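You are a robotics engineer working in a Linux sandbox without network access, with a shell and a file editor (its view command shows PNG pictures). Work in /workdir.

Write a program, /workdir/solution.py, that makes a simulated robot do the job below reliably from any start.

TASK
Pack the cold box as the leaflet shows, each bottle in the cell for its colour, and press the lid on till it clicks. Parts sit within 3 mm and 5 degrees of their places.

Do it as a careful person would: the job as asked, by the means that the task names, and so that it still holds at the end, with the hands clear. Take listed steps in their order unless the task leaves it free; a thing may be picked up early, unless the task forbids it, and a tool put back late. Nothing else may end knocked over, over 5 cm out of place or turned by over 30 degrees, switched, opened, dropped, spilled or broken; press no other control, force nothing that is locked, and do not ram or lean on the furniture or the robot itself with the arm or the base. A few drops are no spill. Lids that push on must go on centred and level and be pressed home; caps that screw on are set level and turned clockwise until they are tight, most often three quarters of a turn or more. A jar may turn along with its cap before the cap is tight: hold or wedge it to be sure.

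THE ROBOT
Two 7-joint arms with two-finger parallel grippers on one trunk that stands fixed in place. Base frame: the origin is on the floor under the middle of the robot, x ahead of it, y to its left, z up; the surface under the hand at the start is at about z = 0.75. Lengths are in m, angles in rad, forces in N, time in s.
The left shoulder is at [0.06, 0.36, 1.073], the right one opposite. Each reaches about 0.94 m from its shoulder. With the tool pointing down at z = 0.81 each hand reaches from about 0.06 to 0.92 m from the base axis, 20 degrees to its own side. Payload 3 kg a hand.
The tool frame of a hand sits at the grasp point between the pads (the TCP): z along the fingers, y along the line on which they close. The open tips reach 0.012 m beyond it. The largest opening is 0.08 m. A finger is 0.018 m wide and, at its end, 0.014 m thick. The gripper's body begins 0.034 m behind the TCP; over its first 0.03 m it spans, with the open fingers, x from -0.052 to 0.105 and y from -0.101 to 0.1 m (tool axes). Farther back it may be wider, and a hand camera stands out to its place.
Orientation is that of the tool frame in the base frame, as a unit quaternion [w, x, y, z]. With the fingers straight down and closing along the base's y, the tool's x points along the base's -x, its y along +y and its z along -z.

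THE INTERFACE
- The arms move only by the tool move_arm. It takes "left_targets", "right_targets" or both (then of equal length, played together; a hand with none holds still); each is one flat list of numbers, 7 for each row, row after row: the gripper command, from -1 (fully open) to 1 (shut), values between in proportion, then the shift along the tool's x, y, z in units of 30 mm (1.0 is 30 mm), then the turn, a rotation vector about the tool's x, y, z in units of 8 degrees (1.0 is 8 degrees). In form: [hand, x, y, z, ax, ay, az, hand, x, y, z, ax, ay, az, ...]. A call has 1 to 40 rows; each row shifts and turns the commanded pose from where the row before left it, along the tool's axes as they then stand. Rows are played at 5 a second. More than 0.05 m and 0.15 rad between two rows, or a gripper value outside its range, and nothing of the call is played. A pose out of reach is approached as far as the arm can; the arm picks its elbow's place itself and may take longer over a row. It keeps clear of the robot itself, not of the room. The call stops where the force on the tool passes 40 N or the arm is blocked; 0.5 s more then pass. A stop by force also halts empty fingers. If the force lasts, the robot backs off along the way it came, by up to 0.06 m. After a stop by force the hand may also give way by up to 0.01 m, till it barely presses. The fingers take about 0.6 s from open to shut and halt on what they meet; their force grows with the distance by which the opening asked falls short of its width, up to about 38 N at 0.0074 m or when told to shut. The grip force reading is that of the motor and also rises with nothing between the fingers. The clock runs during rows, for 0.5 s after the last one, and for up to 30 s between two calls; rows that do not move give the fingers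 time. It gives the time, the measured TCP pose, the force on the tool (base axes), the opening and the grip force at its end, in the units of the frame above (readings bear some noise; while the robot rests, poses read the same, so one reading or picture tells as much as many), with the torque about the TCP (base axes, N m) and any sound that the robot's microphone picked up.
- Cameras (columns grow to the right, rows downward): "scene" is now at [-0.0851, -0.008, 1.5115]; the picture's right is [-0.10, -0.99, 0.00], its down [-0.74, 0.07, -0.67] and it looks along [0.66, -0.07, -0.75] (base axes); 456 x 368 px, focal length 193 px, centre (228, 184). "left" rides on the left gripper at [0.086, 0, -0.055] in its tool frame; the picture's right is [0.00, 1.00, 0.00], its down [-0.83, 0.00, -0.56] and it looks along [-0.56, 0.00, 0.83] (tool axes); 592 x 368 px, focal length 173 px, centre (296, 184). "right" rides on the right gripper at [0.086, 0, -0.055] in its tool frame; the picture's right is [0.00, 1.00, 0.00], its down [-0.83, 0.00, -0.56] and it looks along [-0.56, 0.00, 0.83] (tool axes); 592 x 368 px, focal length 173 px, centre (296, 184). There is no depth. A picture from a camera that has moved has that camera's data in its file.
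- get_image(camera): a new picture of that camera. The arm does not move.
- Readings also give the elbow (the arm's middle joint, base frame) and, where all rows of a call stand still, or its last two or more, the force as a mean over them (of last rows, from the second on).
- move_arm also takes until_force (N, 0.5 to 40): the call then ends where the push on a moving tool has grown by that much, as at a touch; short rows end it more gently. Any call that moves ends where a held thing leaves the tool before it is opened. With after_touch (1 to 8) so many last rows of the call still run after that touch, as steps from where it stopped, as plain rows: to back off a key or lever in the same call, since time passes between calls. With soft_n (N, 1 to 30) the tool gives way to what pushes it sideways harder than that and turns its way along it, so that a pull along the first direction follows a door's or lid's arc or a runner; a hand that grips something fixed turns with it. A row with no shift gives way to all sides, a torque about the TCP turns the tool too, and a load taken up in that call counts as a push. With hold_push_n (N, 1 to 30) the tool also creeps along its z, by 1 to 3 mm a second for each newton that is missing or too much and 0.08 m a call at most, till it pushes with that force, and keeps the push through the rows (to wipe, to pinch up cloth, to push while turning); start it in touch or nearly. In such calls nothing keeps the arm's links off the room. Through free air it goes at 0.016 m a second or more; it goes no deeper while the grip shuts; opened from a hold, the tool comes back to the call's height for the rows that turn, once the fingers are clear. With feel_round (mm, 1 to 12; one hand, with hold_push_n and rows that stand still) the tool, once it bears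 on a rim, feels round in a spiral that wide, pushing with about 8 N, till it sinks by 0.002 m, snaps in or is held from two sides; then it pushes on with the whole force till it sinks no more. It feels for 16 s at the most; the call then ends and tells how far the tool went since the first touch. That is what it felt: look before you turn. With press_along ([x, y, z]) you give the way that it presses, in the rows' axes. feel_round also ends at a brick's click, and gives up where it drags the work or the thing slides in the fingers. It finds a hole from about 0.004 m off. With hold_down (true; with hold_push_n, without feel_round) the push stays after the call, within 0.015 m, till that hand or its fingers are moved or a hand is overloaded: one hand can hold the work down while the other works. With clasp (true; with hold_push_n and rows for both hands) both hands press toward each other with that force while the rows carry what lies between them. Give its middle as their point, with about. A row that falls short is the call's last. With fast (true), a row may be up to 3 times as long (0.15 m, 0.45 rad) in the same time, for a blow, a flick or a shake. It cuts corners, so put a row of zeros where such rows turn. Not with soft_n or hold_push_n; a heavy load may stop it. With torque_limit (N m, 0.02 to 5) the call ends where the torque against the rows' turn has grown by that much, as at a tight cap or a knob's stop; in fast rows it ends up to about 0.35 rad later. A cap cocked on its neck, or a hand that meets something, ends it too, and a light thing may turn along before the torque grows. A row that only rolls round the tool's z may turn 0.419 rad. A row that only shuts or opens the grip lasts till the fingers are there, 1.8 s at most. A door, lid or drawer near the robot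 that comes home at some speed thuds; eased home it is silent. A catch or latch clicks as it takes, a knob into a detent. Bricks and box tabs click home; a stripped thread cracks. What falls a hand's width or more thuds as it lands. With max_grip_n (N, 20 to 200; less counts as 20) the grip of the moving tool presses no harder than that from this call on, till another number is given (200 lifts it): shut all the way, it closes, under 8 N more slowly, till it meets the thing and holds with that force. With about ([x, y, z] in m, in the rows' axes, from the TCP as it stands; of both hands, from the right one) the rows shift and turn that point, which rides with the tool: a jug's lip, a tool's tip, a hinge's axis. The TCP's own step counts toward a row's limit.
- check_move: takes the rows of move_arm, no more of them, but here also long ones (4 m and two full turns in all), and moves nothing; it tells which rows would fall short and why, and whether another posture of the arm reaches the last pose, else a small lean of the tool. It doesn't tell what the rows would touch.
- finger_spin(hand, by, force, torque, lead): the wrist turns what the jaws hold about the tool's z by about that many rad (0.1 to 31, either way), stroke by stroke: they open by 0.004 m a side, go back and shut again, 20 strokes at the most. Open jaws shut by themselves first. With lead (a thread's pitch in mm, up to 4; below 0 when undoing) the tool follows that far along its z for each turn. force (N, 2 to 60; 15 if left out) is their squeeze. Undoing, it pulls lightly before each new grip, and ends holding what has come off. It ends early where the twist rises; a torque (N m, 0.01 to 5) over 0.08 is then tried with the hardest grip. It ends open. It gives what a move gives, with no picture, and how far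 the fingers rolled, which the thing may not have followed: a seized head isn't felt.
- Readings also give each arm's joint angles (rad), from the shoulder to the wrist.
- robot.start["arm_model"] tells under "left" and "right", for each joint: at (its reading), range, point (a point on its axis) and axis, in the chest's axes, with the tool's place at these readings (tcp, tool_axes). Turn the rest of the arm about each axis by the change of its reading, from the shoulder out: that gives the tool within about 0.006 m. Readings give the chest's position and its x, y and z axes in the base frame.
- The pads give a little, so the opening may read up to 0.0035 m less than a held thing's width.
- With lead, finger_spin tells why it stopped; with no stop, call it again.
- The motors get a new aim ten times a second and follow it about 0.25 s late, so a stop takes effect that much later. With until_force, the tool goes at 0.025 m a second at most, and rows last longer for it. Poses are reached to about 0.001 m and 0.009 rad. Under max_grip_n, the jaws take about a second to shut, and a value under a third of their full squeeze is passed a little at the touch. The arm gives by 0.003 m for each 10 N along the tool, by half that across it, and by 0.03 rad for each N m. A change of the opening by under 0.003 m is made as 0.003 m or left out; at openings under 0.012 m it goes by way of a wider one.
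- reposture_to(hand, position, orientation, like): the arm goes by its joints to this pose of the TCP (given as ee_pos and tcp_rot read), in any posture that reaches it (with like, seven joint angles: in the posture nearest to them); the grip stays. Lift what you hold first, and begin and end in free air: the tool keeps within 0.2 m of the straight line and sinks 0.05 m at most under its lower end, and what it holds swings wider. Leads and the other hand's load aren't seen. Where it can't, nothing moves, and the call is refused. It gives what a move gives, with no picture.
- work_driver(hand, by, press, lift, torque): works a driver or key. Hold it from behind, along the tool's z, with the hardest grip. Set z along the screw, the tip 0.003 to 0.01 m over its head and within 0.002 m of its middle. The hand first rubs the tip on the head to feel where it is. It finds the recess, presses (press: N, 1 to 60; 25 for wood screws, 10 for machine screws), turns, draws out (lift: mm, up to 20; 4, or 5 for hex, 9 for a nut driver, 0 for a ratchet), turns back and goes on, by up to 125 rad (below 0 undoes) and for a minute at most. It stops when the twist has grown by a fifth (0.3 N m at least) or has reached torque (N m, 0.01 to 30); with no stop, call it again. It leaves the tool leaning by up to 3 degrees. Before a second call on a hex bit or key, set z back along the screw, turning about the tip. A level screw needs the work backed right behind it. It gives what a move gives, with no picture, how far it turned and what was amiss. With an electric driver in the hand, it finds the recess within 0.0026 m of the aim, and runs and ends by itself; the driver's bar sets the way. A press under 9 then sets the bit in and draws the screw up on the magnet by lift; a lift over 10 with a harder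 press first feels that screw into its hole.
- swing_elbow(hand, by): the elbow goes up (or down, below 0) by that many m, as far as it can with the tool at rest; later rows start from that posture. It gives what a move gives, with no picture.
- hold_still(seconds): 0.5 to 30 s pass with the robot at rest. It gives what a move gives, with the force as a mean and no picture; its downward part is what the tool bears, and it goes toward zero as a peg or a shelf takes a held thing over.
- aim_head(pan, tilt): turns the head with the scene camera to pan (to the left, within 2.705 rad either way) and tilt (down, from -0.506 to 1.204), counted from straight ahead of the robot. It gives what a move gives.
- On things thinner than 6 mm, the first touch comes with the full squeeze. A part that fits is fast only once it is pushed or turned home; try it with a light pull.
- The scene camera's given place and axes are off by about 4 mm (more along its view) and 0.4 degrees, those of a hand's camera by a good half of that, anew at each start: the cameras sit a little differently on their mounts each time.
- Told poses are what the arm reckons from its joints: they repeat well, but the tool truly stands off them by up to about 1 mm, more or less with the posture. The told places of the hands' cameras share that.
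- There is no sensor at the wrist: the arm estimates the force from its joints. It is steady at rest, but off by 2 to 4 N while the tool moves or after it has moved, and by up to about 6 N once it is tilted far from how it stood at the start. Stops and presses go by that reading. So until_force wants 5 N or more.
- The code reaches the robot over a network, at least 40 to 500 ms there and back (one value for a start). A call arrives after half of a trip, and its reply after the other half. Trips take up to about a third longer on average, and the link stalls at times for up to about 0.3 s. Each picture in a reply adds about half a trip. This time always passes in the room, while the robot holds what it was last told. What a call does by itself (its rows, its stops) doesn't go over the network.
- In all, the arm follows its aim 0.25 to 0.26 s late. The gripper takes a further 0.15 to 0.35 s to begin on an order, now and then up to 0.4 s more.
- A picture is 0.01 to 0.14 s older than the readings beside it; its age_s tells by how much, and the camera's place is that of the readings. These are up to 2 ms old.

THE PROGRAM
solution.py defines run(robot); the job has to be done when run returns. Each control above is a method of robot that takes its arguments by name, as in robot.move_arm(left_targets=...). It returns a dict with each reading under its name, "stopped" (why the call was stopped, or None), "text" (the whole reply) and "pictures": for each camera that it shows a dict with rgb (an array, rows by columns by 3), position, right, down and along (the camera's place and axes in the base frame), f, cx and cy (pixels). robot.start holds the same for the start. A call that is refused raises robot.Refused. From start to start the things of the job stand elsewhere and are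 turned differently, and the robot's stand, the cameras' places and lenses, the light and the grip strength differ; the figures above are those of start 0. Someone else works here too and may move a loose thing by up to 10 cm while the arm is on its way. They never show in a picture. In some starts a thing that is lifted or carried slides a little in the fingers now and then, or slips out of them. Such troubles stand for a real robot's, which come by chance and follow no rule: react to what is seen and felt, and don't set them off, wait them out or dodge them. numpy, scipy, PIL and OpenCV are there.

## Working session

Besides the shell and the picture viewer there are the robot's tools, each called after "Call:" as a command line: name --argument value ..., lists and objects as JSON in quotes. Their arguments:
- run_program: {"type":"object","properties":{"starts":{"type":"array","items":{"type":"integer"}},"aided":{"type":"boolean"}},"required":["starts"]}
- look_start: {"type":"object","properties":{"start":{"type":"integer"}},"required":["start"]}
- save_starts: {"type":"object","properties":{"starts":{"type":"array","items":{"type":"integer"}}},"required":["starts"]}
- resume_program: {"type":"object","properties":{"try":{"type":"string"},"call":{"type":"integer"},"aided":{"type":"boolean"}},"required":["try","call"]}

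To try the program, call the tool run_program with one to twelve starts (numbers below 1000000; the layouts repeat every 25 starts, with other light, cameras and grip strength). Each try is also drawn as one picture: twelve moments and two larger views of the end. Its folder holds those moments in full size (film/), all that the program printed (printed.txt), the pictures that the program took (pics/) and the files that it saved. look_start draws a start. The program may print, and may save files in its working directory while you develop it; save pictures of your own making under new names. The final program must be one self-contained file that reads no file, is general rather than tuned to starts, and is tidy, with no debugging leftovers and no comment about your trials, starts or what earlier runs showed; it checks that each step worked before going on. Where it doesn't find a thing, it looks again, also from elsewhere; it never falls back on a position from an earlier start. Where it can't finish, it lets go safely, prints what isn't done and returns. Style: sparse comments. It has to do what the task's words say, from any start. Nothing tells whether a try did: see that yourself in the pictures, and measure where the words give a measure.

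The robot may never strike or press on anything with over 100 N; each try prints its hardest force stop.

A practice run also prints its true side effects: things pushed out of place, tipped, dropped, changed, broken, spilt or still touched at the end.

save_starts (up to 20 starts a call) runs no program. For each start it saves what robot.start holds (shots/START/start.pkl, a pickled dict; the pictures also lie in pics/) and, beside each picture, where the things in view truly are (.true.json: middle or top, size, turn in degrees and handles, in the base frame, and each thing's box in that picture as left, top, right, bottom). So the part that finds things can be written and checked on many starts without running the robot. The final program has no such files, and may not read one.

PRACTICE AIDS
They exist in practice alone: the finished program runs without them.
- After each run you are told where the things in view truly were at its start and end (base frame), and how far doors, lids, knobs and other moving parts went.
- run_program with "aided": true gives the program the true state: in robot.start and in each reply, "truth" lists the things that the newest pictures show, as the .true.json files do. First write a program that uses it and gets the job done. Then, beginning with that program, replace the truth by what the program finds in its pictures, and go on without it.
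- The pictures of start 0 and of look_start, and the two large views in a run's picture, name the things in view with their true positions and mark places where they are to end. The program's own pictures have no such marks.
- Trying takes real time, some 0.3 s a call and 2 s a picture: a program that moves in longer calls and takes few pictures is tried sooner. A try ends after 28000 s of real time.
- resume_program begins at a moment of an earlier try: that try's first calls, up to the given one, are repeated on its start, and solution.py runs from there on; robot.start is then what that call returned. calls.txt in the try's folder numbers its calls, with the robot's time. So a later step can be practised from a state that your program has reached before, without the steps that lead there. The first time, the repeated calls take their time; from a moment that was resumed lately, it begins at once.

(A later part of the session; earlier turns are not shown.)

View /workdir/v/a.png

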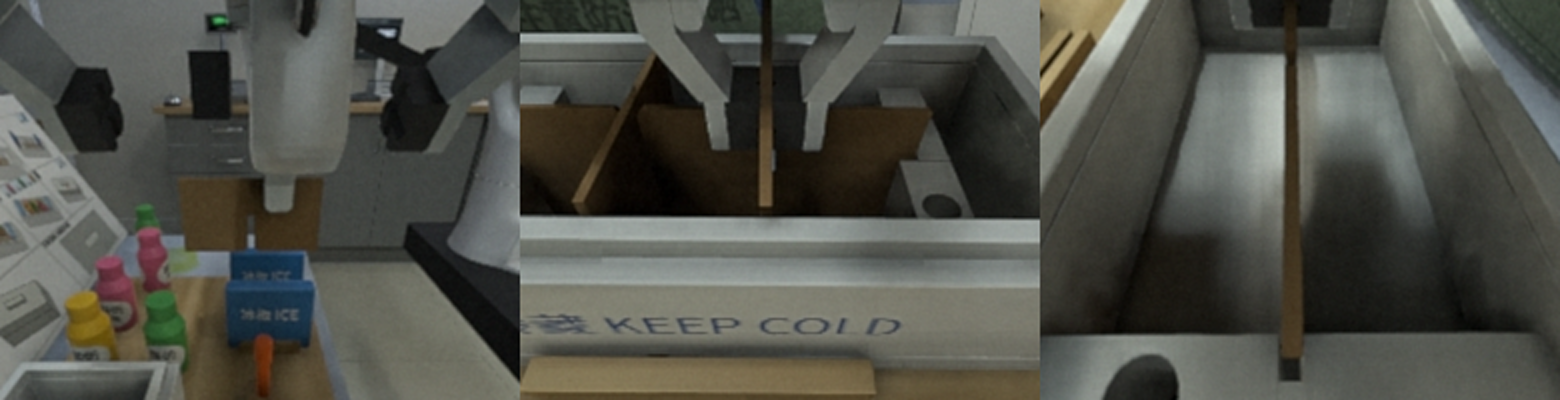

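```bash
cd /workdir/dev; ls -la; wc -l p*.py; cat p1_geo.py p2_arm.py
```

```text
total 172
drwxr-xr-x 2 agent agent  4096 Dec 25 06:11 .
drwxr-xr-x 8 agent agent  4096 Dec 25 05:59 ..
-rw-r--r-- 1 agent agent  2501 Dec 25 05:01 base0.py
-rwxr-xr-x 1 agent agent   359 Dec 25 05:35 build.sh
-rw-r--r-- 1 agent agent  1745 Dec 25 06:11 devhead.py
-rw-r--r-- 1 agent agent  1655 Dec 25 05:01 e1.py
-rw-r--r-- 1 agent agent  2147 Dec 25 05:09 e2.py
-rw-r--r-- 1 agent agent  1887 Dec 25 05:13 e3.py
-rw-r--r-- 1 agent agent  1063 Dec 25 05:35 e4.py
-rw-r--r-- 1 agent agent  1200 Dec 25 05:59 e5.py
-rw-r--r-- 1 agent agent  3044 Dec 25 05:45 lab.py
-rw-r--r-- 1 agent agent  1546 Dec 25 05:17 m1.py
-rw-r--r-- 1 agent agent  2665 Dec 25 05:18 m2.py
-rw-r--r-- 1 agent agent  5466 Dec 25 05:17 meas.py
-rw-r--r-- 1 agent agent   736 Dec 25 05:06 mont.py
-rw-r--r-- 1 agent agent   626 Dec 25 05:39 mv.py
-rw-r--r-- 1 agent agent 12475 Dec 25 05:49 p1_geo.py
-rw-r--r-- 1 agent agent  7529 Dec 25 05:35 p2_arm.py
-rw-r--r-- 1 agent agent 14308 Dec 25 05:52 p3_see.py
-rw-r--r-- 1 agent agent  7773 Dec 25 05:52 p4_move.py
-rw-r--r-- 1 agent agent 12102 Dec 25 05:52 p5_find.py
-rw-r--r-- 1 agent agent  8752 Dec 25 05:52 p6_bench.py
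-rw-r--r-- 1 agent agent  7647 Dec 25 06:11 p7_hand.py
-rw-r--r-- 1 agent agent   538 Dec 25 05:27 t0.py
-rw-r--r-- 1 agent agent  1246 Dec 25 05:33 t1.py
-rw-r--r-- 1 agent agent  2134 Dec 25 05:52 t2.py
-rw-r--r-- 1 agent agent   346 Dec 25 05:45 t3.py
-rw-r--r-- 1 agent agent   621 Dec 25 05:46 t4.py
-rw-r--r-- 1 agent agent  1233 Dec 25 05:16 util.py
  328 p1_geo.py
  151 p2_arm.py
  271 p3_see.py
  160 p4_move.py
  222 p5_find.py
  182 p6_bench.py
  150 p7_hand.py
 1464 total
"""Packs the cold box as its leaflet shows and presses the lid on.

Every part is a small 3-D model that is fitted to the pictures. The box frame has its origin under
the middle of the box, x toward the logger's end and y away from the parts' holders.
"""
import itertools

import cv2
import numpy as np
from scipy.spatial.transform import Rotation

UP = np.array([0.0, 0.0, 1.0])
DOWN = np.diag([-1.0, 1.0, -1.0])


class Trouble(Exception):
    """A step didn't work."""


# ---------------------------------------------------------------- geometry

def turn(vector):
    return Rotation.from_rotvec(vector).as_matrix()


def turn_of(matrix):
    return Rotation.from_matrix(matrix).as_rotvec()


def pose(position=(0, 0, 0), axes=None):
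    T = np.eye(4)
    T[:3, 3] = position
    if axes is not None:
        T[:3, :3] = axes
    return T


def flat(x, y, z=0.0, yaw=0.0):
    c, s = np.cos(yaw), np.sin(yaw)
    return np.array([[c, -s, 0, x], [s, c, 0, y], [0, 0, 1, z], [0, 0, 0, 1.0]])


def twist(six):
    return pose(six[:3], turn(six[3:]))


def untwist(T):
    return np.r_[T[:3, 3], turn_of(T[:3, :3])]


def inv(T):
    return pose(-T[:3, 3] @ T[:3, :3], T[:3, :3].T)


def carry(T, points):
    return np.asarray(points, float) @ T[:3, :3].T + T[:3, 3]


def shifted(T, by):
    return pose(T[:3, 3] + by, T[:3, :3])


def raised(T, by):
    return shifted(T, by * UP)


def unit(v):
    return v / (np.linalg.norm(v, axis=-1, keepdims=True) + 1e-12)


def wrap(angle):
    return (angle + np.pi) % (2 * np.pi) - np.pi


def yaw_of(T):
    return np.arctan2(T[..., 1, 0], T[..., 0, 0])


def tilt_of(T):
    return np.arccos(np.clip(T[2, 2], -1, 1))


def swing_to(axis):
    """The shortest turn that takes the upward direction to this axis, as a rotation vector."""
    normal = np.cross(UP, axis)
    return unit(normal) * np.arctan2(np.linalg.norm(normal, axis=-1, keepdims=True), axis[..., 2:])


def tool_axes(heading, pitch=0.0):
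    """Fingers down, the camera looking toward heading; pitch swings the fingertips that way."""
    return turn([0, 0, heading]) @ turn([0, -pitch, 0]) @ DOWN


# ---------------------------------------------------------------- shapes

SIDES = 12


def block(x0, x1, y0, y1, z0, z1):
    """A convex solid is a set of planes, (normal, -offset) in each row."""
    (x0, x1), (y0, y1) = sorted((x0, x1)), sorted((y0, y1))
    planes = [(1, 0, 0, -x1), (-1, 0, 0, x0), (0, 1, 0, -y1), (0, -1, 0, y0), (0, 0, 1, -z1), (0, 0, -1, z0)]
    return np.array(planes + planes[:1] * (SIDES - 4), float)


def cone(r0, z0, r1, z1):
    a = np.arange(SIDES) * 2 * np.pi / SIDES
    slope = (r1 - r0) / (z1 - z0)
    side = np.c_[np.cos(a), np.sin(a), np.full(SIDES, -slope), np.full(SIDES, slope * z0 - r0)]
    return np.vstack([side / np.hypot(1, slope), [(0, 0, 1, -z1), (0, 0, -1, z0)]])


def outline(hx, hy, z):
    c = [(-hx, -hy, z), (hx, -hy, z), (hx, hy, z), (-hx, hy, z)]
    return [(c[i], c[(i + 1) % 4]) for i in range(4)]


def posts(hx, hy, z0, z1):
    return [((x, y, z0), (x, y, z1)) for x in (-hx, hx) for y in (-hy, hy)]


def ring(x, y, z, r, start=0.0, end=2 * np.pi, n=24):
    a = np.linspace(start, end, n + 1)
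    p = np.c_[x + 1.004 * r * np.cos(a), y + 1.004 * r * np.sin(a), np.full(n + 1, z)]
    return list(zip(p[:-1], p[1:]))


def skin(x0, x1, y0, y1, z0, z1, step):
    """Points all over the faces of a block."""
    axes = [np.linspace(a, b, int(np.ceil(abs(b - a) / step)) + 1) for a, b in ((x0, x1), (y0, y1), (z0, z1))]
    grid = np.stack(np.meshgrid(*axes, indexing='ij'), -1)
    inner = np.zeros(grid.shape[:3], bool)
    inner[1:-1, 1:-1, 1:-1] = True
    return grid[~inner]


class Shape:
    """Edges to be found in pictures, solids that hide and obstruct, and points on the surface."""

    def __init__(self, lines, solids, hull, shrink=0.0004):
        self.lines = np.array(lines, float).reshape(-1, 2, 3)
        self.solids = np.array(solids)
        self.hull = np.array(hull, float)
        self.shrink = shrink
        self.height = self.hull[:, 2].max()
        self.middle = (self.hull.min(0) + self.hull.max(0)) / 2
        self.radius = np.linalg.norm(self.hull - self.middle, axis=1).max()

    def edges(self, eye):
        return self.lines


class Round(Shape):
    """A body of revolution, given as (radius, height) pairs from the foot up."""

    def __init__(self, profile, creases):
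        self.sections = [(*a, *b) for a, b in zip(profile, profile[1:]) if b[1] > a[1]]
        self.profile, self.creases = profile, creases
        a = np.arange(12) * np.pi / 6
        hull = [(r * np.cos(t), r * np.sin(t), z) for r0, z0, r1, z1 in self.sections for t in a
                for r, z in np.linspace((r0, z0), (r1, z1), int((z1 - z0) / 0.015) + 2)]
        super().__init__([], [cone(*s) for s in self.sections], hull, shrink=0.0012)

    def edges(self, eye):
        away, toward = np.hypot(*eye[:2]) + 1e-9, np.arctan2(eye[1], eye[0])
        lines = []
        for r0, z0, r1, z1 in self.sections:
            k = (r0 + (r1 - r0) * (eye[2] - z0) / (z1 - z0)) / away
            if abs(k) < 1 and z1 - z0 > 0.005:
                for a in (toward + np.arccos(k), toward - np.arccos(k)):
                    lines.append([(r * np.cos(a), r * np.sin(a), z) for r, z in ((r0, z0), (r1, z1))])
        for r, z in self.creases:
            lines += ring(0, 0, z, r, n=24 if r > 0.01 else 12)
        return np.array(lines, float)


FLOOR, RIB, SHOULDER, RIM = 0.016, 0.060, 0.074, 0.084
TABLE, BOARD_THICK = 0.75, 0.009
HOLE = (0.086, -0.0268)
SLOT_X = 0.0247
CELL_X, CELL_Y = 0.051, 0.026
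POCKET_X = 0.107
LID_BODY, LID_TOP = 0.050, 0.070


def box_shape():
    lines = outline(0.134, 0.0665, SHOULDER) + outline(0.126, 0.0585, RIM) + outline(0.118, 0.0505, RIM)
    lines += posts(0.134, 0.0665, 0.015, SHOULDER) + ring(*HOLE, RIB, 0.0066, n=12)
    solids = [block(-0.134, 0.134, -0.0665, 0.0665, 0, FLOOR)]
    for s in (1, -1):
        lines.append(((s * 0.0962, -0.0505, RIB), (s * 0.0962, 0.0505, RIB)))
        for t in (0.002, -0.002):
            lines += [((s * 0.076, t, RIB), (s * 0.076, np.sign(t) * 0.0505, RIB)),
                      ((s * 0.076, t, RIB), (s * 0.0837, t, RIB)), ((s * 0.076, t, RIB), (s * 0.076, t, FLOOR))]
        solids += [block(s * 0.118, s * 0.134, -0.0665, 0.0665, 0, SHOULDER),
                   block(s * 0.118, s * 0.126, -0.0585, 0.0585, 0, RIM),
                   block(-0.134, 0.134, s * 0.0505, s * 0.0665, 0, SHOULDER),
                   block(-0.126, 0.126, s * 0.0505, s * 0.0585, 0, RIM),
                   block(s * 0.076, s * 0.0962, -0.0505, 0.0505, 0, RIB)]
    return Shape(lines, solids, skin(-0.134, 0.134, -0.0665, 0.0665, 0, RIM, 0.02))


def card_shape(half, slots):
    t, h = 0.0015, 0.056
    ends = [-half] + [x + d for x in slots for d in (-0.0048, 0.0048)] + [half]
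    lines = posts(half, t, 0.003, h) + [((x, -t, z), (x, t, z)) for x in (-half, half) for z in (0, h)]
    for y in (-t, t):
        lines += [((a, y, h), (b, y, h)) for a, b in zip(ends[::2], ends[1::2])]
        lines += [((x + d, y, 0.030), (x + d, y, 0.052)) for x in slots for d in (-0.0018, 0.0018)]
        lines += [((s * 0.006, y, 0), (s * half, y, 0)) for s in (-1, 1)]
    return Shape(lines, [block(-half, half, -t, t, 0, h)], skin(-half, half, -t, t, 0, h, 0.015), 0.0002)


class Pack(Shape):
    """A slab with rounded edges, of which only the silhouette is sharp."""

    HALF, ROUND = np.array([0.049, 0.010, 0.043]), 0.004

    def __init__(self):
        x, y, z = self.HALF
        super().__init__([], [block(-x, x, -y, y, 0, 2 * z)], skin(-x, x, -y, y, 0, 2 * z, 0.02), 0.003)

    def edges(self, eye):
        core, lines = self.HALF - self.ROUND, []
        eye = eye - self.middle
        for along in range(3):
            i, j = (along + 1) % 3, (along + 2) % 3
            for signs in itertools.product((1, -1), repeat=2):
                centre = core[[i, j]] * signs
                d = eye[[i, j]] - centre
                spread = np.arccos(min(1, self.ROUND / np.linalg.norm(d)))
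                for a in np.arctan2(d[1], d[0]) + np.array([spread, -spread]):
                    normal = np.array([np.cos(a), np.sin(a)])
                    if (normal * signs >= 0).all():
                        line = np.zeros((2, 3))
                        line[:, [i, j]] = centre + self.ROUND * normal
                        line[:, along] = -core[along], core[along]
                        lines.append(line + self.middle)
        return np.array(lines).reshape(-1, 2, 3)


def lid_shape():
    x, y, hx, hy = 0.1342, 0.0666, 0.0444, 0.0126
    lines = outline(x, y, 0) + outline(x, y, LID_BODY) + posts(x, y, 0, LID_BODY)
    lines += outline(hx, hy, LID_BODY) + outline(hx, hy, LID_TOP - 0.0004) + posts(hx, hy, LID_BODY, LID_TOP)
    solids = [block(-x, x, -y, y, 0, LID_BODY), block(-hx, hx, -hy, hy, LID_BODY - 0.002, LID_TOP - 0.0004)]
    return Shape(lines, solids, np.vstack([skin(-x, x, -y, y, 0, LID_BODY, 0.025), [(0, 0, LID_TOP)]]))


SLANT = pose((0, 0, 0.138), turn([np.radians(55), 0, 0]))


def leaflet_shape():
    x, y = 0.21, 0.162
    sheet, foot = block(-x, x, -y, y, -0.02, 0) @ inv(SLANT), block(-x, x, 0.0, 0.1, 0, 0.12)
    return Shape(carry(SLANT, outline(x, y, 0)), [sheet, foot], carry(SLANT, skin(-x, x, -y, y, -0.02, 0, 0.1)))


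# Holders on the packing board: the part that stands in it, and its place in the box frame.
HOLDERS = [('long divider', -0.030, -0.124, 0), ('short divider', -0.095, -0.180, 0),
           ('short divider', 0.035, -0.180, 0), ('ice pack', 0.235, -0.147, np.pi / 2),
           ('ice pack', 0.315, -0.147, np.pi / 2), ('logger', 0.145, -0.137, 0)]
HOLDER_SIZE = {'long divider': (0.062, 0.012, 0.015), 'short divider': (0.040, 0.012, 0.015),
               'ice pack': (0.040, 0.020, 0.015), 'logger': (0.016, 0.016, 0.025)}
BOARD_SPAN = (-0.39, 0.39, -0.21, 0.086)


def board_shape():
    solids = [block(*BOARD_SPAN, -0.02, 0), block(-0.9, 0.7, -0.25, 0.6, -0.1, -BOARD_THICK),
              block(-0.145, 0.145, -0.035, 0.035, -0.01, 0.012), block(-0.05, 0.05, -0.078, 0.078, -0.01, 0.012)]
    for name, x, y, yaw in HOLDERS:
        hx, hy, h = HOLDER_SIZE[name]
        solids.append(block(-hx, hx, -hy, hy, -0.01, h) @ inv(flat(x, y, 0, yaw)))
    return Shape([], solids, skin(-0.9, 0.7, -0.25, 0.6, -0.1, 0.025, 1.0))


def backdrop_shape():
    """The goods behind the board, of which the robot keeps clear."""
    span = (-0.45, 0.13, 0.135, 0.5, -0.01, 0.75)
    return Shape([], [block(*span)], skin(*span, 1.0))


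SHAPES = {
    'box': box_shape(), 'board': board_shape(), 'backdrop': backdrop_shape(), 'leaflet': leaflet_shape(),
    'lid': lid_shape(), 'long divider': card_shape(0.0827, (-SLOT_X, SLOT_X)),
    'short divider': card_shape(0.0493, ()), 'ice pack': Pack(),
    'logger': Round([(0.0056, 0), (0.0056, 0.061), (0.0073, 0.064), (0.0073, 0.088)], [(0.0073, 0.0876)]),
    'bottle': Round([(0.0185, 0), (0.0211, 0.003), (0.0211, 0.060), (0.0147, 0.073), (0.0147, 0.092)],
                    [(0.0185, 0), (0.0211, 0.060), (0.0147, 0.073), (0.0147, 0.0917)]),
}


class Thing:
    def __init__(self, kind, at, colour=None):
        self.kind, self.at, self.colour = kind, at, colour
        self.shape = SHAPES[kind]
        self.name = f'{colour} {kind}' if kind == 'bottle' else kind
        self.packed = False

    def solids(self):
        return self.shape.solids @ inv(self.at)

    def middle(self):
        return carry(self.at, self.shape.middle)


def gap(points, things, radii=0.0):
    """How far the points stay from the things; below zero where they enter them."""
    least = 0.05
    for thing in things:
        near = np.linalg.norm(points - thing.middle(), axis=1) - radii < thing.shape.radius + least
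        if near.any():
            planes = thing.solids()
            depth = (planes[..., :3] @ points[near].T + planes[..., 3:]).max(1)
            least = min(least, (depth - (radii[near] if np.ndim(radii) else radii)).min())
    return least


def hidden(eye, points, solids, grown):
    """Which points a solid, grown by so much, hides from the eye."""
    start = solids[..., :3] @ eye + solids[..., 3] - grown
    rate = solids[..., :3] @ (points - eye).T
    rate[np.abs(rate) < 1e-12] = 1e-12
    t = -start[..., None] / rate
    enter, leave = np.where(rate < 0, t, 0).max(1), np.where(rate > 0, t, 1).min(1)
    return (np.maximum(enter, 0) < np.minimum(leave, 1)).any(0)


# ---------------------------------------------------------------- arms

EYE = pose((0.086, 0, -0.055), np.array([[0, 1, 0], [-0.8268, 0, -0.5624], [-0.5624, 0, 0.8268]]).T)
WIDE = 0.08
PALM = np.vstack([skin(-0.021, 0.021, -0.101, 0.101, -0.050, -0.0345, 0.011),
                  skin(-0.032, 0.032, -0.104, 0.104, -0.125, -0.058, 0.023),
                  skin(0.068, 0.105, -0.018, 0.018, -0.075, -0.036, 0.013),
                  skin(0.03, 0.07, -0.008, 0.008, -0.095, -0.062, 0.02)])
FINGER = np.array([(x, y, z) for z, w, y0, y1 in ((0.012, 0.009, 0.002, 0.014), (0.003, 0.009, 0, 0.015),
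                                                  (-0.007, 0.0095, 0.002, 0.016), (-0.017, 0.0105, 0.008, 0.022),
                                                  (-0.027, 0.0105, 0.012, 0.027))
                   for x in (-w, 0, w) for y in (y0, (y0 + y1) / 2, y1)])


def hand_points(opening):
    finger = FINGER + (0, opening / 2, 0)
    return np.vstack([PALM, finger, finger * (1, -1, 1)])


def finger_solids(opening):
    w = opening / 2
    return np.array([block(-0.0105, 0.0105, s * (w + y0), s * (w + y1), z0, z1) for s in (1, -1)
                     for y0, y1, z0, z1 in ((0, 0.015, -0.012, 0.012), (0.005, 0.027, -0.04, -0.008))])


class Arm:
    def __init__(self, robot, side):
        self.robot, self.side = robot, side
        self.sign = 1 if side == 'left' else -1
        start = robot.start
        model = start['arm_model'][side]
        chest = pose(start['chest position'], np.array(start['chest axes'], float).T)
        self.zero, self.range = np.array(model['at']), np.array(model['range'])
        self.points = carry(chest, model['point'])
        self.axes = unit(np.array(model['axis']) @ chest[:3, :3].T)
        self.tool = chest @ pose(model['tcp'], np.array(model['tool_axes']).T)
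        self.shoulder = self.points[0]
        self.camera = Camera(side)
        self.read(start)
        self.aim = self.at
        self.width = WIDE
        self.load = None
        self.hold = None
        self.parked = False

    def read(self, reply):
        w, x, y, z = reply[self.side + '_tcp_rot']
        self.at = pose(reply[self.side + '_ee_pos'], Rotation.from_quat([x, y, z, w]).as_matrix())
        self.joints = np.array(reply[self.side + '_joint angles'])
        self.force = np.array(reply[self.side + '_ft_force'])
        self.opening = reply[self.side + '_opening']
        self.reply = reply

    def chain(self, q):
        """Tool axes and place, joint points and joint axes for rows of joint angles."""
        R, p = np.tile(np.eye(3), (len(q), 1, 1)), np.zeros((len(q), 3))
        points, axes = [], []
        for i in range(7):
            points.append(R @ self.points[i] + p)
            axes.append(R @ self.axes[i])
            R = R @ turn((q[:, i:i + 1] - self.zero[i]) * self.axes[i])
            p = points[-1] - R @ self.points[i]
        return R @ self.tool[:3, :3], R @ self.tool[:3, 3] + p, np.stack(points, 1), np.stack(axes, 1)

    def bearing(self, position):
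        d = np.asarray(position) - self.shoulder
        return np.arctan2(d[..., 1], d[..., 0])

    def split(self, T):
        """The lean of tool poses, and their heading as the wrist gets there."""
        lean = swing_to(-T[..., :3, 2])
        centre = self.bearing(T[..., :3, 3]) + self.sign * self.range[6].mean()
        return lean, centre + wrap(yaw_of(turn(-lean) @ T[..., :3, :3] @ DOWN) - centre)

    def solve(self, poses):
        """Joint angles for tool poses with the elbow up, and how awkward each is (inf: out of reach)."""
        poses = np.array(poses)
        bearing = self.bearing(poses[:, :3, 3])
        q = np.tile([0, 0.5, 0, 1.7, 0, 0.95, 0.0], (len(poses), 1))
        q[:, 0] = -self.sign * bearing
        q[:, 6] = self.sign * (self.split(poses)[1] - bearing)
        free = [0, 1, 3, 4, 5, 6]
        for _ in range(16):
            R, p, points, axes = self.chain(q)
            miss = np.c_[poses[:, :3, 3] - p, 0.3 * turn_of(poses[:, :3, :3] @ R.transpose(0, 2, 1))]
            J = np.concatenate([np.cross(axes, p[:, None] - points), 0.3 * axes], 2)[:, free]
            step = np.linalg.solve(J @ J.transpose(0, 2, 1) + 1e-4 * np.eye(6), J @ miss[..., None])[..., 0]
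            q[:, free] += step / np.maximum(1, np.abs(step).max(1, keepdims=True) / 0.4)
            q[:, 3] = np.maximum(q[:, 3], 0.6)
        room = np.minimum(q - self.range[:, 0], self.range[:, 1] - q).min(1)
        cost = (4 * np.maximum(0, 1.1 - q[:, 3]) ** 2 + 6 * np.maximum(0, 0.5 - q[:, 5]) ** 2
                + 3 * np.maximum(0, 0.5 - room) ** 2 + 0.15 * q[:, 4] ** 2 + 0.03 * q[:, 6] ** 2)
        cost[(np.linalg.norm(miss, axis=1) > 0.0005) | (room < 0.12) | (q[:, 5] < 0.15)] = np.inf
        return q, cost

    def links(self, q):
        """Balls that cover the forearm and the wrist, for rows of joint angles: middles and radii."""
        _, tip, points, axes = self.chain(q)
        elbow, wrist, flange = points[:, 3], points[:, 5], points[:, 6]
        balls = [(elbow + t * (wrist - elbow), 0.065) for t in (0, 0.25, 0.5, 0.75)]
        balls += [(wrist + t * axes[:, 5], 0.055) for t in (-0.06, 0, 0.06)]
        balls += [(flange + t * unit(flange - tip), 0.05) for t in (0.035, 0.08, 0.13)]
        return np.vstack([b[0] for b in balls]), np.repeat([b[1] for b in balls], len(q))

    def between(self, A, B, step=0.04, angle=0.13):
        """Poses from A (left out) to B, turning the way round that the wrist allows."""
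        (lean0, heading0), (lean1, heading1) = self.split(A), self.split(B)
        swept = np.linalg.norm(lean1 - lean0) + abs(heading1 - heading0)
        n = int(max(1, np.ceil(np.linalg.norm(B[:3, 3] - A[:3, 3]) / step), np.ceil(swept / angle)))
        return [pose(A[:3, 3] + t * (B[:3, 3] - A[:3, 3]),
                     turn(lean0 + t * (lean1 - lean0)) @ tool_axes(heading0 + t * (heading1 - heading0)))
                for t in np.arange(1, n + 1) / n]

    def play(self, poses, **options):
        """Leads the tool through the poses. Returns why it was stopped, or None."""
        grip = float(np.clip(1 - 2 * self.width / WIDE, -1, 1))
        for first in range(0, len(poses), 40):
            rows = []
            for T in poses[first:first + 40]:
                step = inv(self.aim) @ T
                rows += [grip, *(step[:3, 3] / 0.03), *(turn_of(step[:3, :3]) / np.radians(8))]
                self.aim = T
            self.read(self.robot.move_arm(**{self.side + '_targets': [float(v) for v in rows]}, **options))
            off = inv(self.aim) @ self.at
            off = np.r_[off[:3, 3], turn_of(off[:3, :3])]
            if self.reply['stopped'] or 'hold_push_n' in options or np.linalg.norm(off[:3]) > 0.006:
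                self.aim = self.at
            elif np.linalg.norm(self.force) < 6:
                self.aim = self.aim @ twist(0.3 * off)
            if self.reply['stopped']:
                return self.reply['stopped']
        return None

    def move(self, *goals, step=0.04, **options):
        poses = [self.aim]
        for goal in goals:
            poses += poses[1:][-1:] + self.between(poses[-1], goal, step)
        return self.play(poses[1:], **options)

    def short_of(self, T):
        off = inv(T) @ self.at
        return np.linalg.norm(off[:3, 3]) > 0.006 or np.linalg.norm(turn_of(off[:3, :3])) > 0.04

    def jaws(self, width):
        self.width = width
        self.play([self.aim] * 3)

    def rest(self):
        self.read(self.robot.hold_still(seconds=0.5))
```

```bash
cd /workdir/dev; cat p3_see.py p4_move.py
```

```text
# ---------------------------------------------------------------- pictures

class Camera:
    """What has been learnt of a camera: how it sits on its mount, and its colour cast."""

    def __init__(self, name):
        self.name = name
        self.mount = np.eye(4)
        self.gains = np.ones(3, np.float32)
        self.known = False


MOUNT_SPREAD = [0.002, 0.002, 0.0045, 0.004, 0.004, 0.004]


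def ramp(value, low, high):
    return np.clip((value - low) / (high - low), 0, 1)


# Middle and half-width of the hue, and the least saturation.
HUES = {'pink': (338, 17, 0.36), 'green': (122, 26, 0.36), 'yellow': (45, 10, 0.70), 'blue': (208, 16, 0.50),
        'orange': (17, 10, 0.68), 'wood': (35, 13, 0.28)}
FLAVOURS = ('pink', 'green', 'yellow')


class View:
    def __init__(self, picture, camera, opening=None):
        axes = np.array([picture['right'], picture['down'], picture['along']], float).T
        self.told = pose(picture['position'], Rotation.from_matrix(axes).as_matrix())
        self.camera, self.opening = camera, opening
        self.f, self.centre = picture['f'], np.array([picture['cx'], picture['cy']])
        self.rgb = cv2.GaussianBlur(np.asarray(picture['rgb'])[..., :3].astype(np.float32), (0, 0), 0.5)
        self.size = np.array(self.rgb.shape[1::-1])
        self.tool = None if opening is None else self.told @ inv(EYE)
        self.usable = np.ones(self.rgb.shape[:2], np.float32)
        if opening is not None:
            self.usable[int(self.centre[1] + 0.76 * self.f):] = 0
            for side in (1, -1):
                for part in (FINGER[:, 2] > -0.01, FINGER[:, 2] < 0):
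                    points = np.vstack([FINGER[part], FINGER[part] - (0, 0, 0.008)]) + (0, opening / 2, 0)
                    pixels = self.pixels(carry(inv(EYE), points * (1, side, 1)))
                    cv2.fillConvexPoly(self.usable, cv2.convexHull(pixels.round().astype(np.int32)), 0)
            self.usable = cv2.erode(self.usable, np.ones((13, 13)))
        self.usable[:3] = self.usable[-3:] = self.usable[:, :3] = self.usable[:, -3:] = 0

    @property
    def eye(self):
        return self.told @ self.camera.mount

    def pixels(self, local):
        ahead = local[..., 2:] > 0.02
        return np.where(ahead, self.centre + self.f * local[..., :2] / np.maximum(local[..., 2:], 0.02), -99.0)

    def project(self, points):
        return self.pixels(carry(inv(self.eye), points))

    @staticmethod
    def sample(image, pixels, method=cv2.INTER_LINEAR):
        spots = (pixels.reshape(-1, 2) - 0.5).astype(np.float32)
        count = len(spots)
        spots = np.vstack([spots, np.zeros((-count % 512 + 512, 2), np.float32)]).reshape(-1, 512, 2)
        values = cv2.remap(image, spots, None, method).reshape(-1, *image.shape[2:])
        return values[:count].reshape(pixels.shape[:-1] + image.shape[2:])

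    def colours(self, pale=1.0):
        """For each colour a picture that runs from 0 to 1 where that colour shows."""
        hue, saturation, value = cv2.split(cv2.cvtColor(self.rgb * self.camera.gains / 255, cv2.COLOR_RGB2HSV))
        lit = ramp(value, 0.05, 0.12) * self.usable
        maps = {name: lit * ramp(saturation / pale, least - 0.08, least + 0.04)
                * ramp(np.abs((hue - middle + 180) % 360 - 180), width + 3, width - 3)
                for name, (middle, width, least) in HUES.items()}
        maps['wood'] *= 1 - maps['yellow']
        maps['white'] = self.usable * ramp(saturation, 0.3, 0.2) * ramp(value, 0.25, 0.4)
        return maps

    def slopes(self, pixels, normals, reach):
        """How fast the picture changes along each normal, in half pixels to just beyond reach; and the peaks."""
        steps = np.arange(-reach - 1.5, reach + 1.51, 0.5)
        across = pixels[:, None] + steps[:, None] * normals[:, None]
        along = normals[:, None, ::-1] * (1, -1)
        profile = sum(self.sample(self.rgb, across + k * along, cv2.INTER_CUBIC) for k in (-1.3, 0, 1.3)) / 3
        slope = np.linalg.norm(profile[:, 2:] - profile[:, :-2], axis=2)
        return slope, (slope[:, 1:-1] >= slope[:, :-2]) & (slope[:, 1:-1] > slope[:, 2:])

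    def find_edges(self, pixels, normals, reach):
        """The offset along each normal to the likeliest edge within reach, and that edge's strength."""
        slope, peak = self.slopes(pixels, normals, reach)
        steps = np.arange(-reach - 0.5, reach + 0.51, 0.5)
        merit = peak * np.sqrt(slope[:, 1:-1]) * np.exp(-0.5 * (steps / (0.7 * reach)) ** 2)
        row, best = np.arange(len(pixels)), merit.argmax(1)
        a, b, c = slope[row, best], slope[row, best + 1], slope[row, best + 2]
        return steps[best] + 0.25 * (a - c) / np.minimum(a - 2 * b + c, -1e-6), b * (merit.max(1) > 0)


def visible_edges(view, eye, shape, at, others):
    """Points on the shape's edges that the view shows, with their pixels and normals."""
    local = inv(eye) @ at
    seen_from = inv(local)[:3, 3]
    lines = shape.edges(seen_from)
    span = np.linalg.norm(lines[:, 1] - lines[:, 0], axis=1)
    spacing = max(0.002, 3 * np.linalg.norm(seen_from - shape.middle) / view.f)
    counts = np.maximum(1, span / spacing).astype(int)
    lines = np.repeat(lines, counts, axis=0)
    share = np.concatenate([(np.arange(n) + 0.5) / n for n in counts] + [np.zeros(0)])[:, None]
    points = lines[:, 0] + share * (lines[:, 1] - lines[:, 0])
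    pixels = view.pixels(carry(local, points))
    along = view.pixels(carry(local, points + 1e-4 * unit(lines[:, 1] - lines[:, 0]))) - pixels
    keep = (view.sample(view.usable, pixels) > 0.99) & (np.linalg.norm(along, axis=1) > 1e-3)
    keep[keep] = ~hidden(seen_from, points[keep], shape.solids, -shape.shrink)
    for other in others:
        if keep.any():
            grown = -0.001 if other.kind in ('board', 'leaflet') else 0.0012
            keep[keep] = ~hidden(eye[:3, 3], carry(at, points[keep]), other.solids(), grown)
    return points[keep], pixels[keep], unit(along[keep])[:, ::-1] * (1, -1)


def worth(strength):
    return 0.6 * ramp(strength, 2.5, 7) + 0.4 * ramp(strength, 7, 25)


def best_shift(edges, effects):
    """A search over the unknowns, counted in their spreads, for the values that put most points on edges.

    Each row of edges marks the edges along one point's normal; effects tell how the unknowns move it.
    """
    random = np.random.default_rng(0)
    _, sizes, ways = np.linalg.svd(effects / np.sqrt(len(effects)), full_matrices=False)
    ways, sizes = ways[sizes > 0.15], sizes[sizes > 0.15]
    moves = (2 * ways @ effects.T).astype(np.float32)
    rows, last = np.arange(len(edges)) * edges.shape[1], edges.shape[1] - 1
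    trials = random.normal(size=(3000, len(ways))) * random.uniform(0.3, 1.3, (3000, 1))
    for blur, kept in ((1.5, 40), (1.2, 24), (1.0, 12), (0.8, 6), (0.7, 3), (0.6, 1)):
        table = np.zeros_like(edges)
        for k in range(-int(5 * blur), int(5 * blur) + 1):
            np.maximum(table, np.roll(edges, k, 1) * np.exp(-0.5 * (k / 2 / blur) ** 2), out=table)
        table[:, [0, -1]] = 0
        spots = np.clip(trials.astype(np.float32) @ moves + last / 2 + 0.5, 0, last).astype(int)
        scores = table.ravel()[rows + spots].sum(1) - 0.7 * (trials ** 2).sum(1)
        best = trials[np.argsort(-scores)[:kept]]
        steps = random.normal(size=(1200 // kept, *best.shape)) * np.minimum(0.5, 0.5 * blur / sizes)
        trials = np.vstack([best, *(best + steps)])
    return best[0] @ ways


class Fit:
    """Fits a shape's pose to the edges in some views, from a guess and its spread (in the shape's axes).

    Given the pose as each view alone shows it (apart), it also fits the mount of the views' camera.
    """

    def __init__(self, shape, guess, spread, views, others=(), jitter=0.0003, apart=None):
        self.shape, self.guess, self.views, self.apart = shape, guess, views, apart
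        self.others = [o for o in others if o.kind != 'backdrop']
        sigma = [*spread, *(MOUNT_SPREAD if apart else [0] * 6)]
        for view in views:
            known = view.camera.known or apart
            sigma += [jitter] * 3 + [2 * jitter] * 3 if known else MOUNT_SPREAD
        sigma = np.array(sigma) + 1e-7
        self.x = np.zeros(len(sigma))
        if apart:
            self.x[12:] = np.concatenate([untwist(inv(v.told) @ guess @ inv(T) @ v.eye) for v, T in zip(views, apart)])
        else:
            self.search(sigma)
        for reach in (2.5, 2, 1.5, 1.5):
            H, g, hits = np.diag(sigma ** -2), -self.x / sigma ** 2, [np.zeros((2, 0))]
            for view, pixels, normals, J in self.samples():
                offset, strength = view.find_edges(pixels, normals, reach)
                weight = ramp(strength, 2, 14) / (1 + (offset / (0.3 * reach)) ** 2) / 0.6 ** 2
                H += J.T @ (J * weight[:, None])
                g += J.T @ (weight * offset)
                hits.append(np.array([ramp(strength, 2.5, 6), worth(strength)]) * ramp(np.abs(offset), 1.0, 0.6))
            self.x += np.linalg.solve(H, g)
        self.at, self.moved, self.mount = self.placed(), self.x[:6], twist(self.x[6:12])
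        self.doubt = np.sqrt(np.diag(np.linalg.inv(H)))[:6]
        hits = np.hstack(hits)
        self.count = hits.shape[1]
        self.match = hits[0].sum() / (self.count + 5)
        self.merit = hits[1].sum() - 0.3 * self.count - 0.5 * np.sum((self.moved / sigma[:6]) ** 2)

    def placed(self):
        centre = pose(self.shape.middle)
        return self.guess @ centre @ twist(self.x[:6]) @ inv(centre)

    def samples(self):
        """For each view: edge pixels, their normals, and how the unknowns move them along these."""
        at = self.placed()
        for k, view in enumerate(self.views):
            own = slice(12 + 6 * k, 18 + 6 * k)
            eye = (view.told if self.apart else view.eye) @ twist(self.x[6:12] + self.x[own])
            points, pixels, normals = visible_edges(view, eye, self.shape, at, self.others)
            if len(points) > 3:
                local = inv(eye) @ at
                seen = carry(local, points)
                a = np.c_[normals, -(normals * seen[:, :2]).sum(1) / seen[:, 2]] * view.f / seen[:, 2:]
                J = np.zeros((len(points), len(self.x)))
                J[:, :3] = a @ (inv(eye) @ self.guess)[:3, :3]
                J[:, 3:6] = np.cross(points - self.shape.middle, a @ local[:3, :3])
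                J[:, 6:12] = J[:, own] = -np.c_[a, np.cross(seen, a)]
                yield view, pixels, normals, J

    def search(self, sigma):
        samples = list(self.samples())
        if samples:
            effects = np.vstack([J for *_, J in samples]) * sigma
            reach = int(np.clip(3 * np.percentile(np.linalg.norm(effects, axis=1), 80), 4, 30))
            slopes = [view.slopes(pixels, normals, reach) for view, pixels, normals, _ in samples]
            edges = np.vstack([peak * worth(slope[:, 1:-1]) for slope, peak in slopes])
            thin = len(edges) // 300 + 1
            self.x += sigma * best_shift(edges[::thin], effects[::thin])


def best_fit(shape, guesses, spread, views, others=(), **options):
    return max((Fit(shape, guess, spread, views, others, **options) for guess in guesses), key=lambda f: f.merit)


class Plane:
    """A level grid of cells, for finding things by their look from above."""

    def __init__(self, frame, x0, x1, y0, y1, cell):
        self.frame, self.cell = frame, cell
        self.x, self.y = np.meshgrid(np.arange(x0, x1, cell), np.arange(y0, y1, cell))

    def points(self, z):
        return carry(self.frame, np.stack([self.x, self.y, np.full_like(self.x, z)], -1))

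    def match(self, layer, spots, yaw):
        """For each cell, the layer's mean over the spots when they are turned by yaw and put there."""
        cells = np.round(np.asarray(spots)[:, :2] @ turn([0, 0, yaw])[:2, :2].T / self.cell).astype(int)
        half = np.abs(cells).max(0)
        kernel = np.zeros(2 * half[::-1] + 1, np.float32)
        np.add.at(kernel, (cells[:, 1] + half[1], cells[:, 0] + half[0]), 1 / len(cells))
        return cv2.filter2D(layer.astype(np.float32), -1, kernel, borderType=cv2.BORDER_CONSTANT)

    def peaks(self, scores, yaws, z, count, apart):
        """The best poses in a stack of scores, one layer for each yaw."""
        scores, found = np.array(scores), []
        for _ in range(count):
            k, i, j = np.unravel_index(scores.argmax(), scores.shape)
            found.append((scores[k, i, j], self.frame @ flat(self.x[i, j], self.y[i, j], z, yaws[k])))
            near = np.hypot(self.x - self.x[i, j], self.y - self.y[i, j]) < apart
            for m in np.flatnonzero(np.abs(wrap(np.array(yaws) - yaws[k])) < 0.15):
                scores[m][near] = -9
        return found


def patch(x0, x1, y0, y1, step=0.01):
    return np.array(list(itertools.product(np.arange(x0, x1 + 1e-6, step), np.arange(y0, y1 + 1e-6, step))))


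def find_board(views, table):
    """Likely places of the box, from the colours of the packing board and of what stands on it."""
    plane = Plane(np.eye(4), -0.2, 1.5, -1.2, 1.4, 0.008)
    maps = [view.colours() for view in views]

    def layer(colour, z):
        pixels = [view.project(plane.points(table + BOARD_THICK + z)) for view in views]
        shows = sum(View.sample(m[colour], p) for m, p in zip(maps, pixels))
        return shows / (sum(View.sample(v.usable, p) for v, p in zip(views, pixels)) + 0.5)

    x0, x1, y0, y1 = BOARD_SPAN
    packs = [(x, y + d) for name, x, y, _ in HOLDERS if name == 'ice pack' for d in np.linspace(-0.04, 0.04, 9)]
    beyond = np.vstack([patch(x0, x1, y0 - 0.035, y0 - 0.015), patch(x1 + 0.015, x1 + 0.06, y0, y1)])
    wood, blue, white = layer('wood', 0), layer('blue', 0.075) + layer('blue', 0.045), layer('white', 0.075)
    terms = [(wood, patch(x0 + 0.1, x1 - 0.01, y0 + 0.01, -0.08), 1.0), (wood, beyond, -1.0), (blue, packs, 0.5),
             (blue, np.array(packs) + (0, 0.11), -0.25), (layer('orange', 0.075), [HOLDERS[-1][1:3]], 0.2),
             (white - layer('wood', 0.075), patch(-0.125, 0.125, -0.06, 0.06), 0.7)]
    yaws = np.radians(np.arange(-180, 1, 2.5))
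    scores = [sum(w * plane.match(image, spots, yaw) for image, spots, w in terms) for yaw in yaws]
    return plane.peaks(scores, yaws, table + BOARD_THICK, 3, 0.03)


# ---------------------------------------------------------------- getting about

SIGHT = np.arccos(EYE[2, 2])


def clearance(poses, points, things):
    return gap(np.vstack([carry(T, points) for T in poses]), things)


def arm_clearance(arm, poses, things):
    """How far the forearm and wrist stay from the things; -1 where a pose is out of reach."""
    q, cost = arm.solve(poses)
    if not np.isfinite(cost).all():
        return -1
    middles, radii = arm.links(q)
    return gap(middles, things, radii)


def find_route(arm, start, goal, points, things):
    """Stops that lead the hand, given as points with its load, clear of the things to the goal."""
    margin = min(0.02, clearance([start, goal], points, things) - 0.001)
    arm_margin = min(0.02, arm_clearance(arm, [goal], things) - 0.001)
    begun = arm_clearance(arm, [start], things)
    if begun > -1:
        arm_margin = min(arm_margin, begun - 0.001)

    def drawn_in(T, by):
        out = (T[:3, 3] - arm.shoulder) * (1, 1, 0)
        return shifted(T, -unit(out) * np.clip(np.linalg.norm(out) - 0.4, 0, by))

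    top = max(start[2, 3], goal[2, 3])
    routes = [[goal]]
    for back, lift in itertools.product((0, 0.08, 0.2), (0, 0.03, 0.07, 0.12, 0.2)):
        a, b = (raised(T, top + lift - T[2, 3]) for T in (start, goal))
        routes.append([a, drawn_in(a, back), drawn_in(b, back), b, goal])
    for route in routes:
        stops = [b for a, b in zip([start] + route, route) if not np.allclose(a, b, atol=1e-3)] or [goal]
        poses = [T for a, b in zip([start] + stops, stops) for T in arm.between(a, b, 0.025)]
        if clearance(poses, points, things) >= margin and arm_clearance(arm, poses[:1:-2] or [goal],
                                                                        things) >= arm_margin:
            return stops
    return None


def viewpoints(arm, target, distance, heading, slant):
    """Tool poses whose camera sees the target about so, the best first. Slant is counted from above."""
    poses, costs = [], []
    for aside, steeper, farther, under in itertools.product(
            (0, 0.3, -0.3, 0.6, -0.6, 1.0, -1.0, 1.5, -1.5), (0, 0.2, -0.2, -0.45), (1, 1.2, 1.5), (0, 0.2, 0.4)):
        angle = slant - steeper
        sight = turn([0, 0, heading + aside]) @ (np.sin(angle), 0, -np.cos(angle))
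        pitch = angle - SIGHT + under
        axes = tool_axes(heading + aside, pitch)
        poses.append(pose(target - distance * farther * sight - axes @ EYE[:3, 3], axes))
        costs.append((aside / 0.6) ** 2 + (steeper / 0.3) ** 2 + ((farther - 1) / 0.25) ** 2 + (pitch / 0.5) ** 2
                     + (under / 0.6) ** 2)
    costs = np.array(costs) + arm.solve(poses)[1]
    return [poses[k] for k in np.argsort(costs) if np.isfinite(costs[k])]


# ---------------------------------------------------------------- choosing grips

class Grips:
    """How a kind of part may be taken: its width there, and the TCP's offsets and heights with their costs."""

    def __init__(self, width, offsets, heights, leans, spins=2, drops=(0,), gape=0.007):
        self.width, self.drops, self.gape = width, drops, gape
        self.spins = [flat(0, 0, 0, 2 * np.pi * k / spins) for k in range(spins)]
        self.styles = [(pose((side * x, 0, z), tool_axes(0, np.radians(way * lean))),
                        x_cost + z_cost + (lean / 35) ** 2)
                       for x, x_cost in offsets for side in ((1, -1) if x else (1,)) for z, z_cost in heights
                       for lean in leans for way in ((1, -1) if lean else (1,))]


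GRIPS = {
    'long divider': Grips(0.003, [(0, 0), (0.045, 0.5), (0.062, 1.0)], [(0.0535, 0), (0.056, 0.3), (0.059, 1.0)],
                          (0, 8, 16, 24), drops=(0, 0.005, 0.01)),
    'short divider': Grips(0.003, [(0.018, 0), (0.027, 0.1)], [(0.051, 0), (0.055, 0.3), (0.058, 0.9)],
                           (0, 10, 20, 30), drops=(0, 0.005, 0.01)),
    'ice pack': Grips(0.020, [(0, 0), (0.018, 0.4), (0.03, 1.0)], [(0.0795, 0), (0.082, 0.2)],
                      (0, 10, 20, 30, 40), drops=(0, 0.003, 0.006)),
    'logger': Grips(0.0146, [(0, 0), (0.003, 0.1)], [(0.082, 0), (0.085, 0.2)], (0, 12, 24, 36), 24,
                    drops=(0, 0.004, 0.008)),
    'bottle': Grips(0.0294, [(0, 0)], [(0.0865, 0)], (0, 12, 24, 36, 45, 54, 63), 24, drops=(0, 0.004), gape=0.009),
    'lid': Grips(0.0252, [(0, 0), (0.015, 0.3), (0.028, 1.0)], [(0.0655, 0), (0.068, 0.2)], (0, 10, 20, 30, 40, 48),
                 gape=0.011),
}
LET_GO = 0.0035


class Plan:
    """One carry: the arm, the tool's pose on the part, the part's spin at the pick, and where it is to go."""

    def __init__(self, thing, arm, style, spin, target, drop, cost):
        self.thing, self.arm, self.style, self.spin = thing, arm, style, spin
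        self.target, self.drop, self.cost = target, drop, cost

    def grasp(self):
        return self.thing.at @ self.spin @ self.style

    def face(self, grasp):
        """Keeps the hand's heading as in this grasp, after a round thing was measured anew."""
        if isinstance(self.thing.shape, Round):
            self.spin = flat(0, 0, 0, yaw_of(inv(self.thing.at) @ grasp @ inv(self.style)))


def plan_carry(thing, targets, arms, things, limit=np.inf):
    """The easiest way to take the thing to one of the targets, given as (pose, cost); or None."""
    grips = GRIPS[thing.kind]
    others = [t for t in things if t is not thing]
    wide, narrow = hand_points(grips.width + 2 * grips.gape), hand_points(grips.width + 2 * LET_GO)
    styles = np.array([s for s, _ in grips.styles])
    spins = np.array(grips.spins)
    places = np.array([T @ spin for T, _ in targets for spin in spins])
    place_costs = np.repeat([c for _, c in targets], len(spins))

    def reach(arm, poses):
        costs = np.full(poses.shape[:2], np.inf)
        upright = poses[..., 2, 2] < -0.4
        if upright.any():
            costs[upright] = arm.solve(poses[upright])[1]
        return costs

    def easiest(arm, poses, costs, points, among, least, drops):
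        best = (np.inf, None, 0)
        for k in np.argsort(costs):
            if costs[k] >= best[0]:
                break
            for drop in drops:
                T = raised(poses[k], drop)
                room = clearance([T], points, among)
                if room > least:
                    room = min(room, clearance([raised(T, h) for h in (0.012, 0.03, 0.06)], points, among))
                cost = costs[k] + 70 * drop + 100 * max(0, 0.006 - room)
                if room > least and cost < best[0] and arm_clearance(arm, [T, raised(T, 0.09)], among) > 0.012:
                    best = (cost, k, drop)
        return best

    picks, puts = (thing.at @ spins)[None] @ styles[:, None], places[None] @ styles[:, None]
    options = []
    for arm in arms:
        pick_costs = reach(arm, picks)
        usable = np.isfinite(pick_costs).any(1)
        put_costs = np.full(puts.shape[:2], np.inf)
        put_costs[usable] = reach(arm, puts[usable]) + place_costs
        options += [(cost + pick_costs[i].min() + put_costs[i].min(), i, arm, pick_costs[i], put_costs[i])
                    for i, (_, cost) in enumerate(grips.styles)]
    plan = None
    for bound, i, arm, pick_costs, put_costs in sorted(options, key=lambda o: o[0]):
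        if bound >= limit:
            break
        pick_cost, j, _ = easiest(arm, picks[i], pick_costs, wide, things, 0.002, (0,))
        if j is not None:
            put_cost, k, drop = easiest(arm, puts[i], put_costs, narrow, others, 0.0012, grips.drops)
            cost = grips.styles[i][1] + pick_cost + put_cost
            if cost < limit:
                plan, limit = Plan(thing, arm, styles[i], spins[j], places[k], drop, cost), cost
    return plan
```

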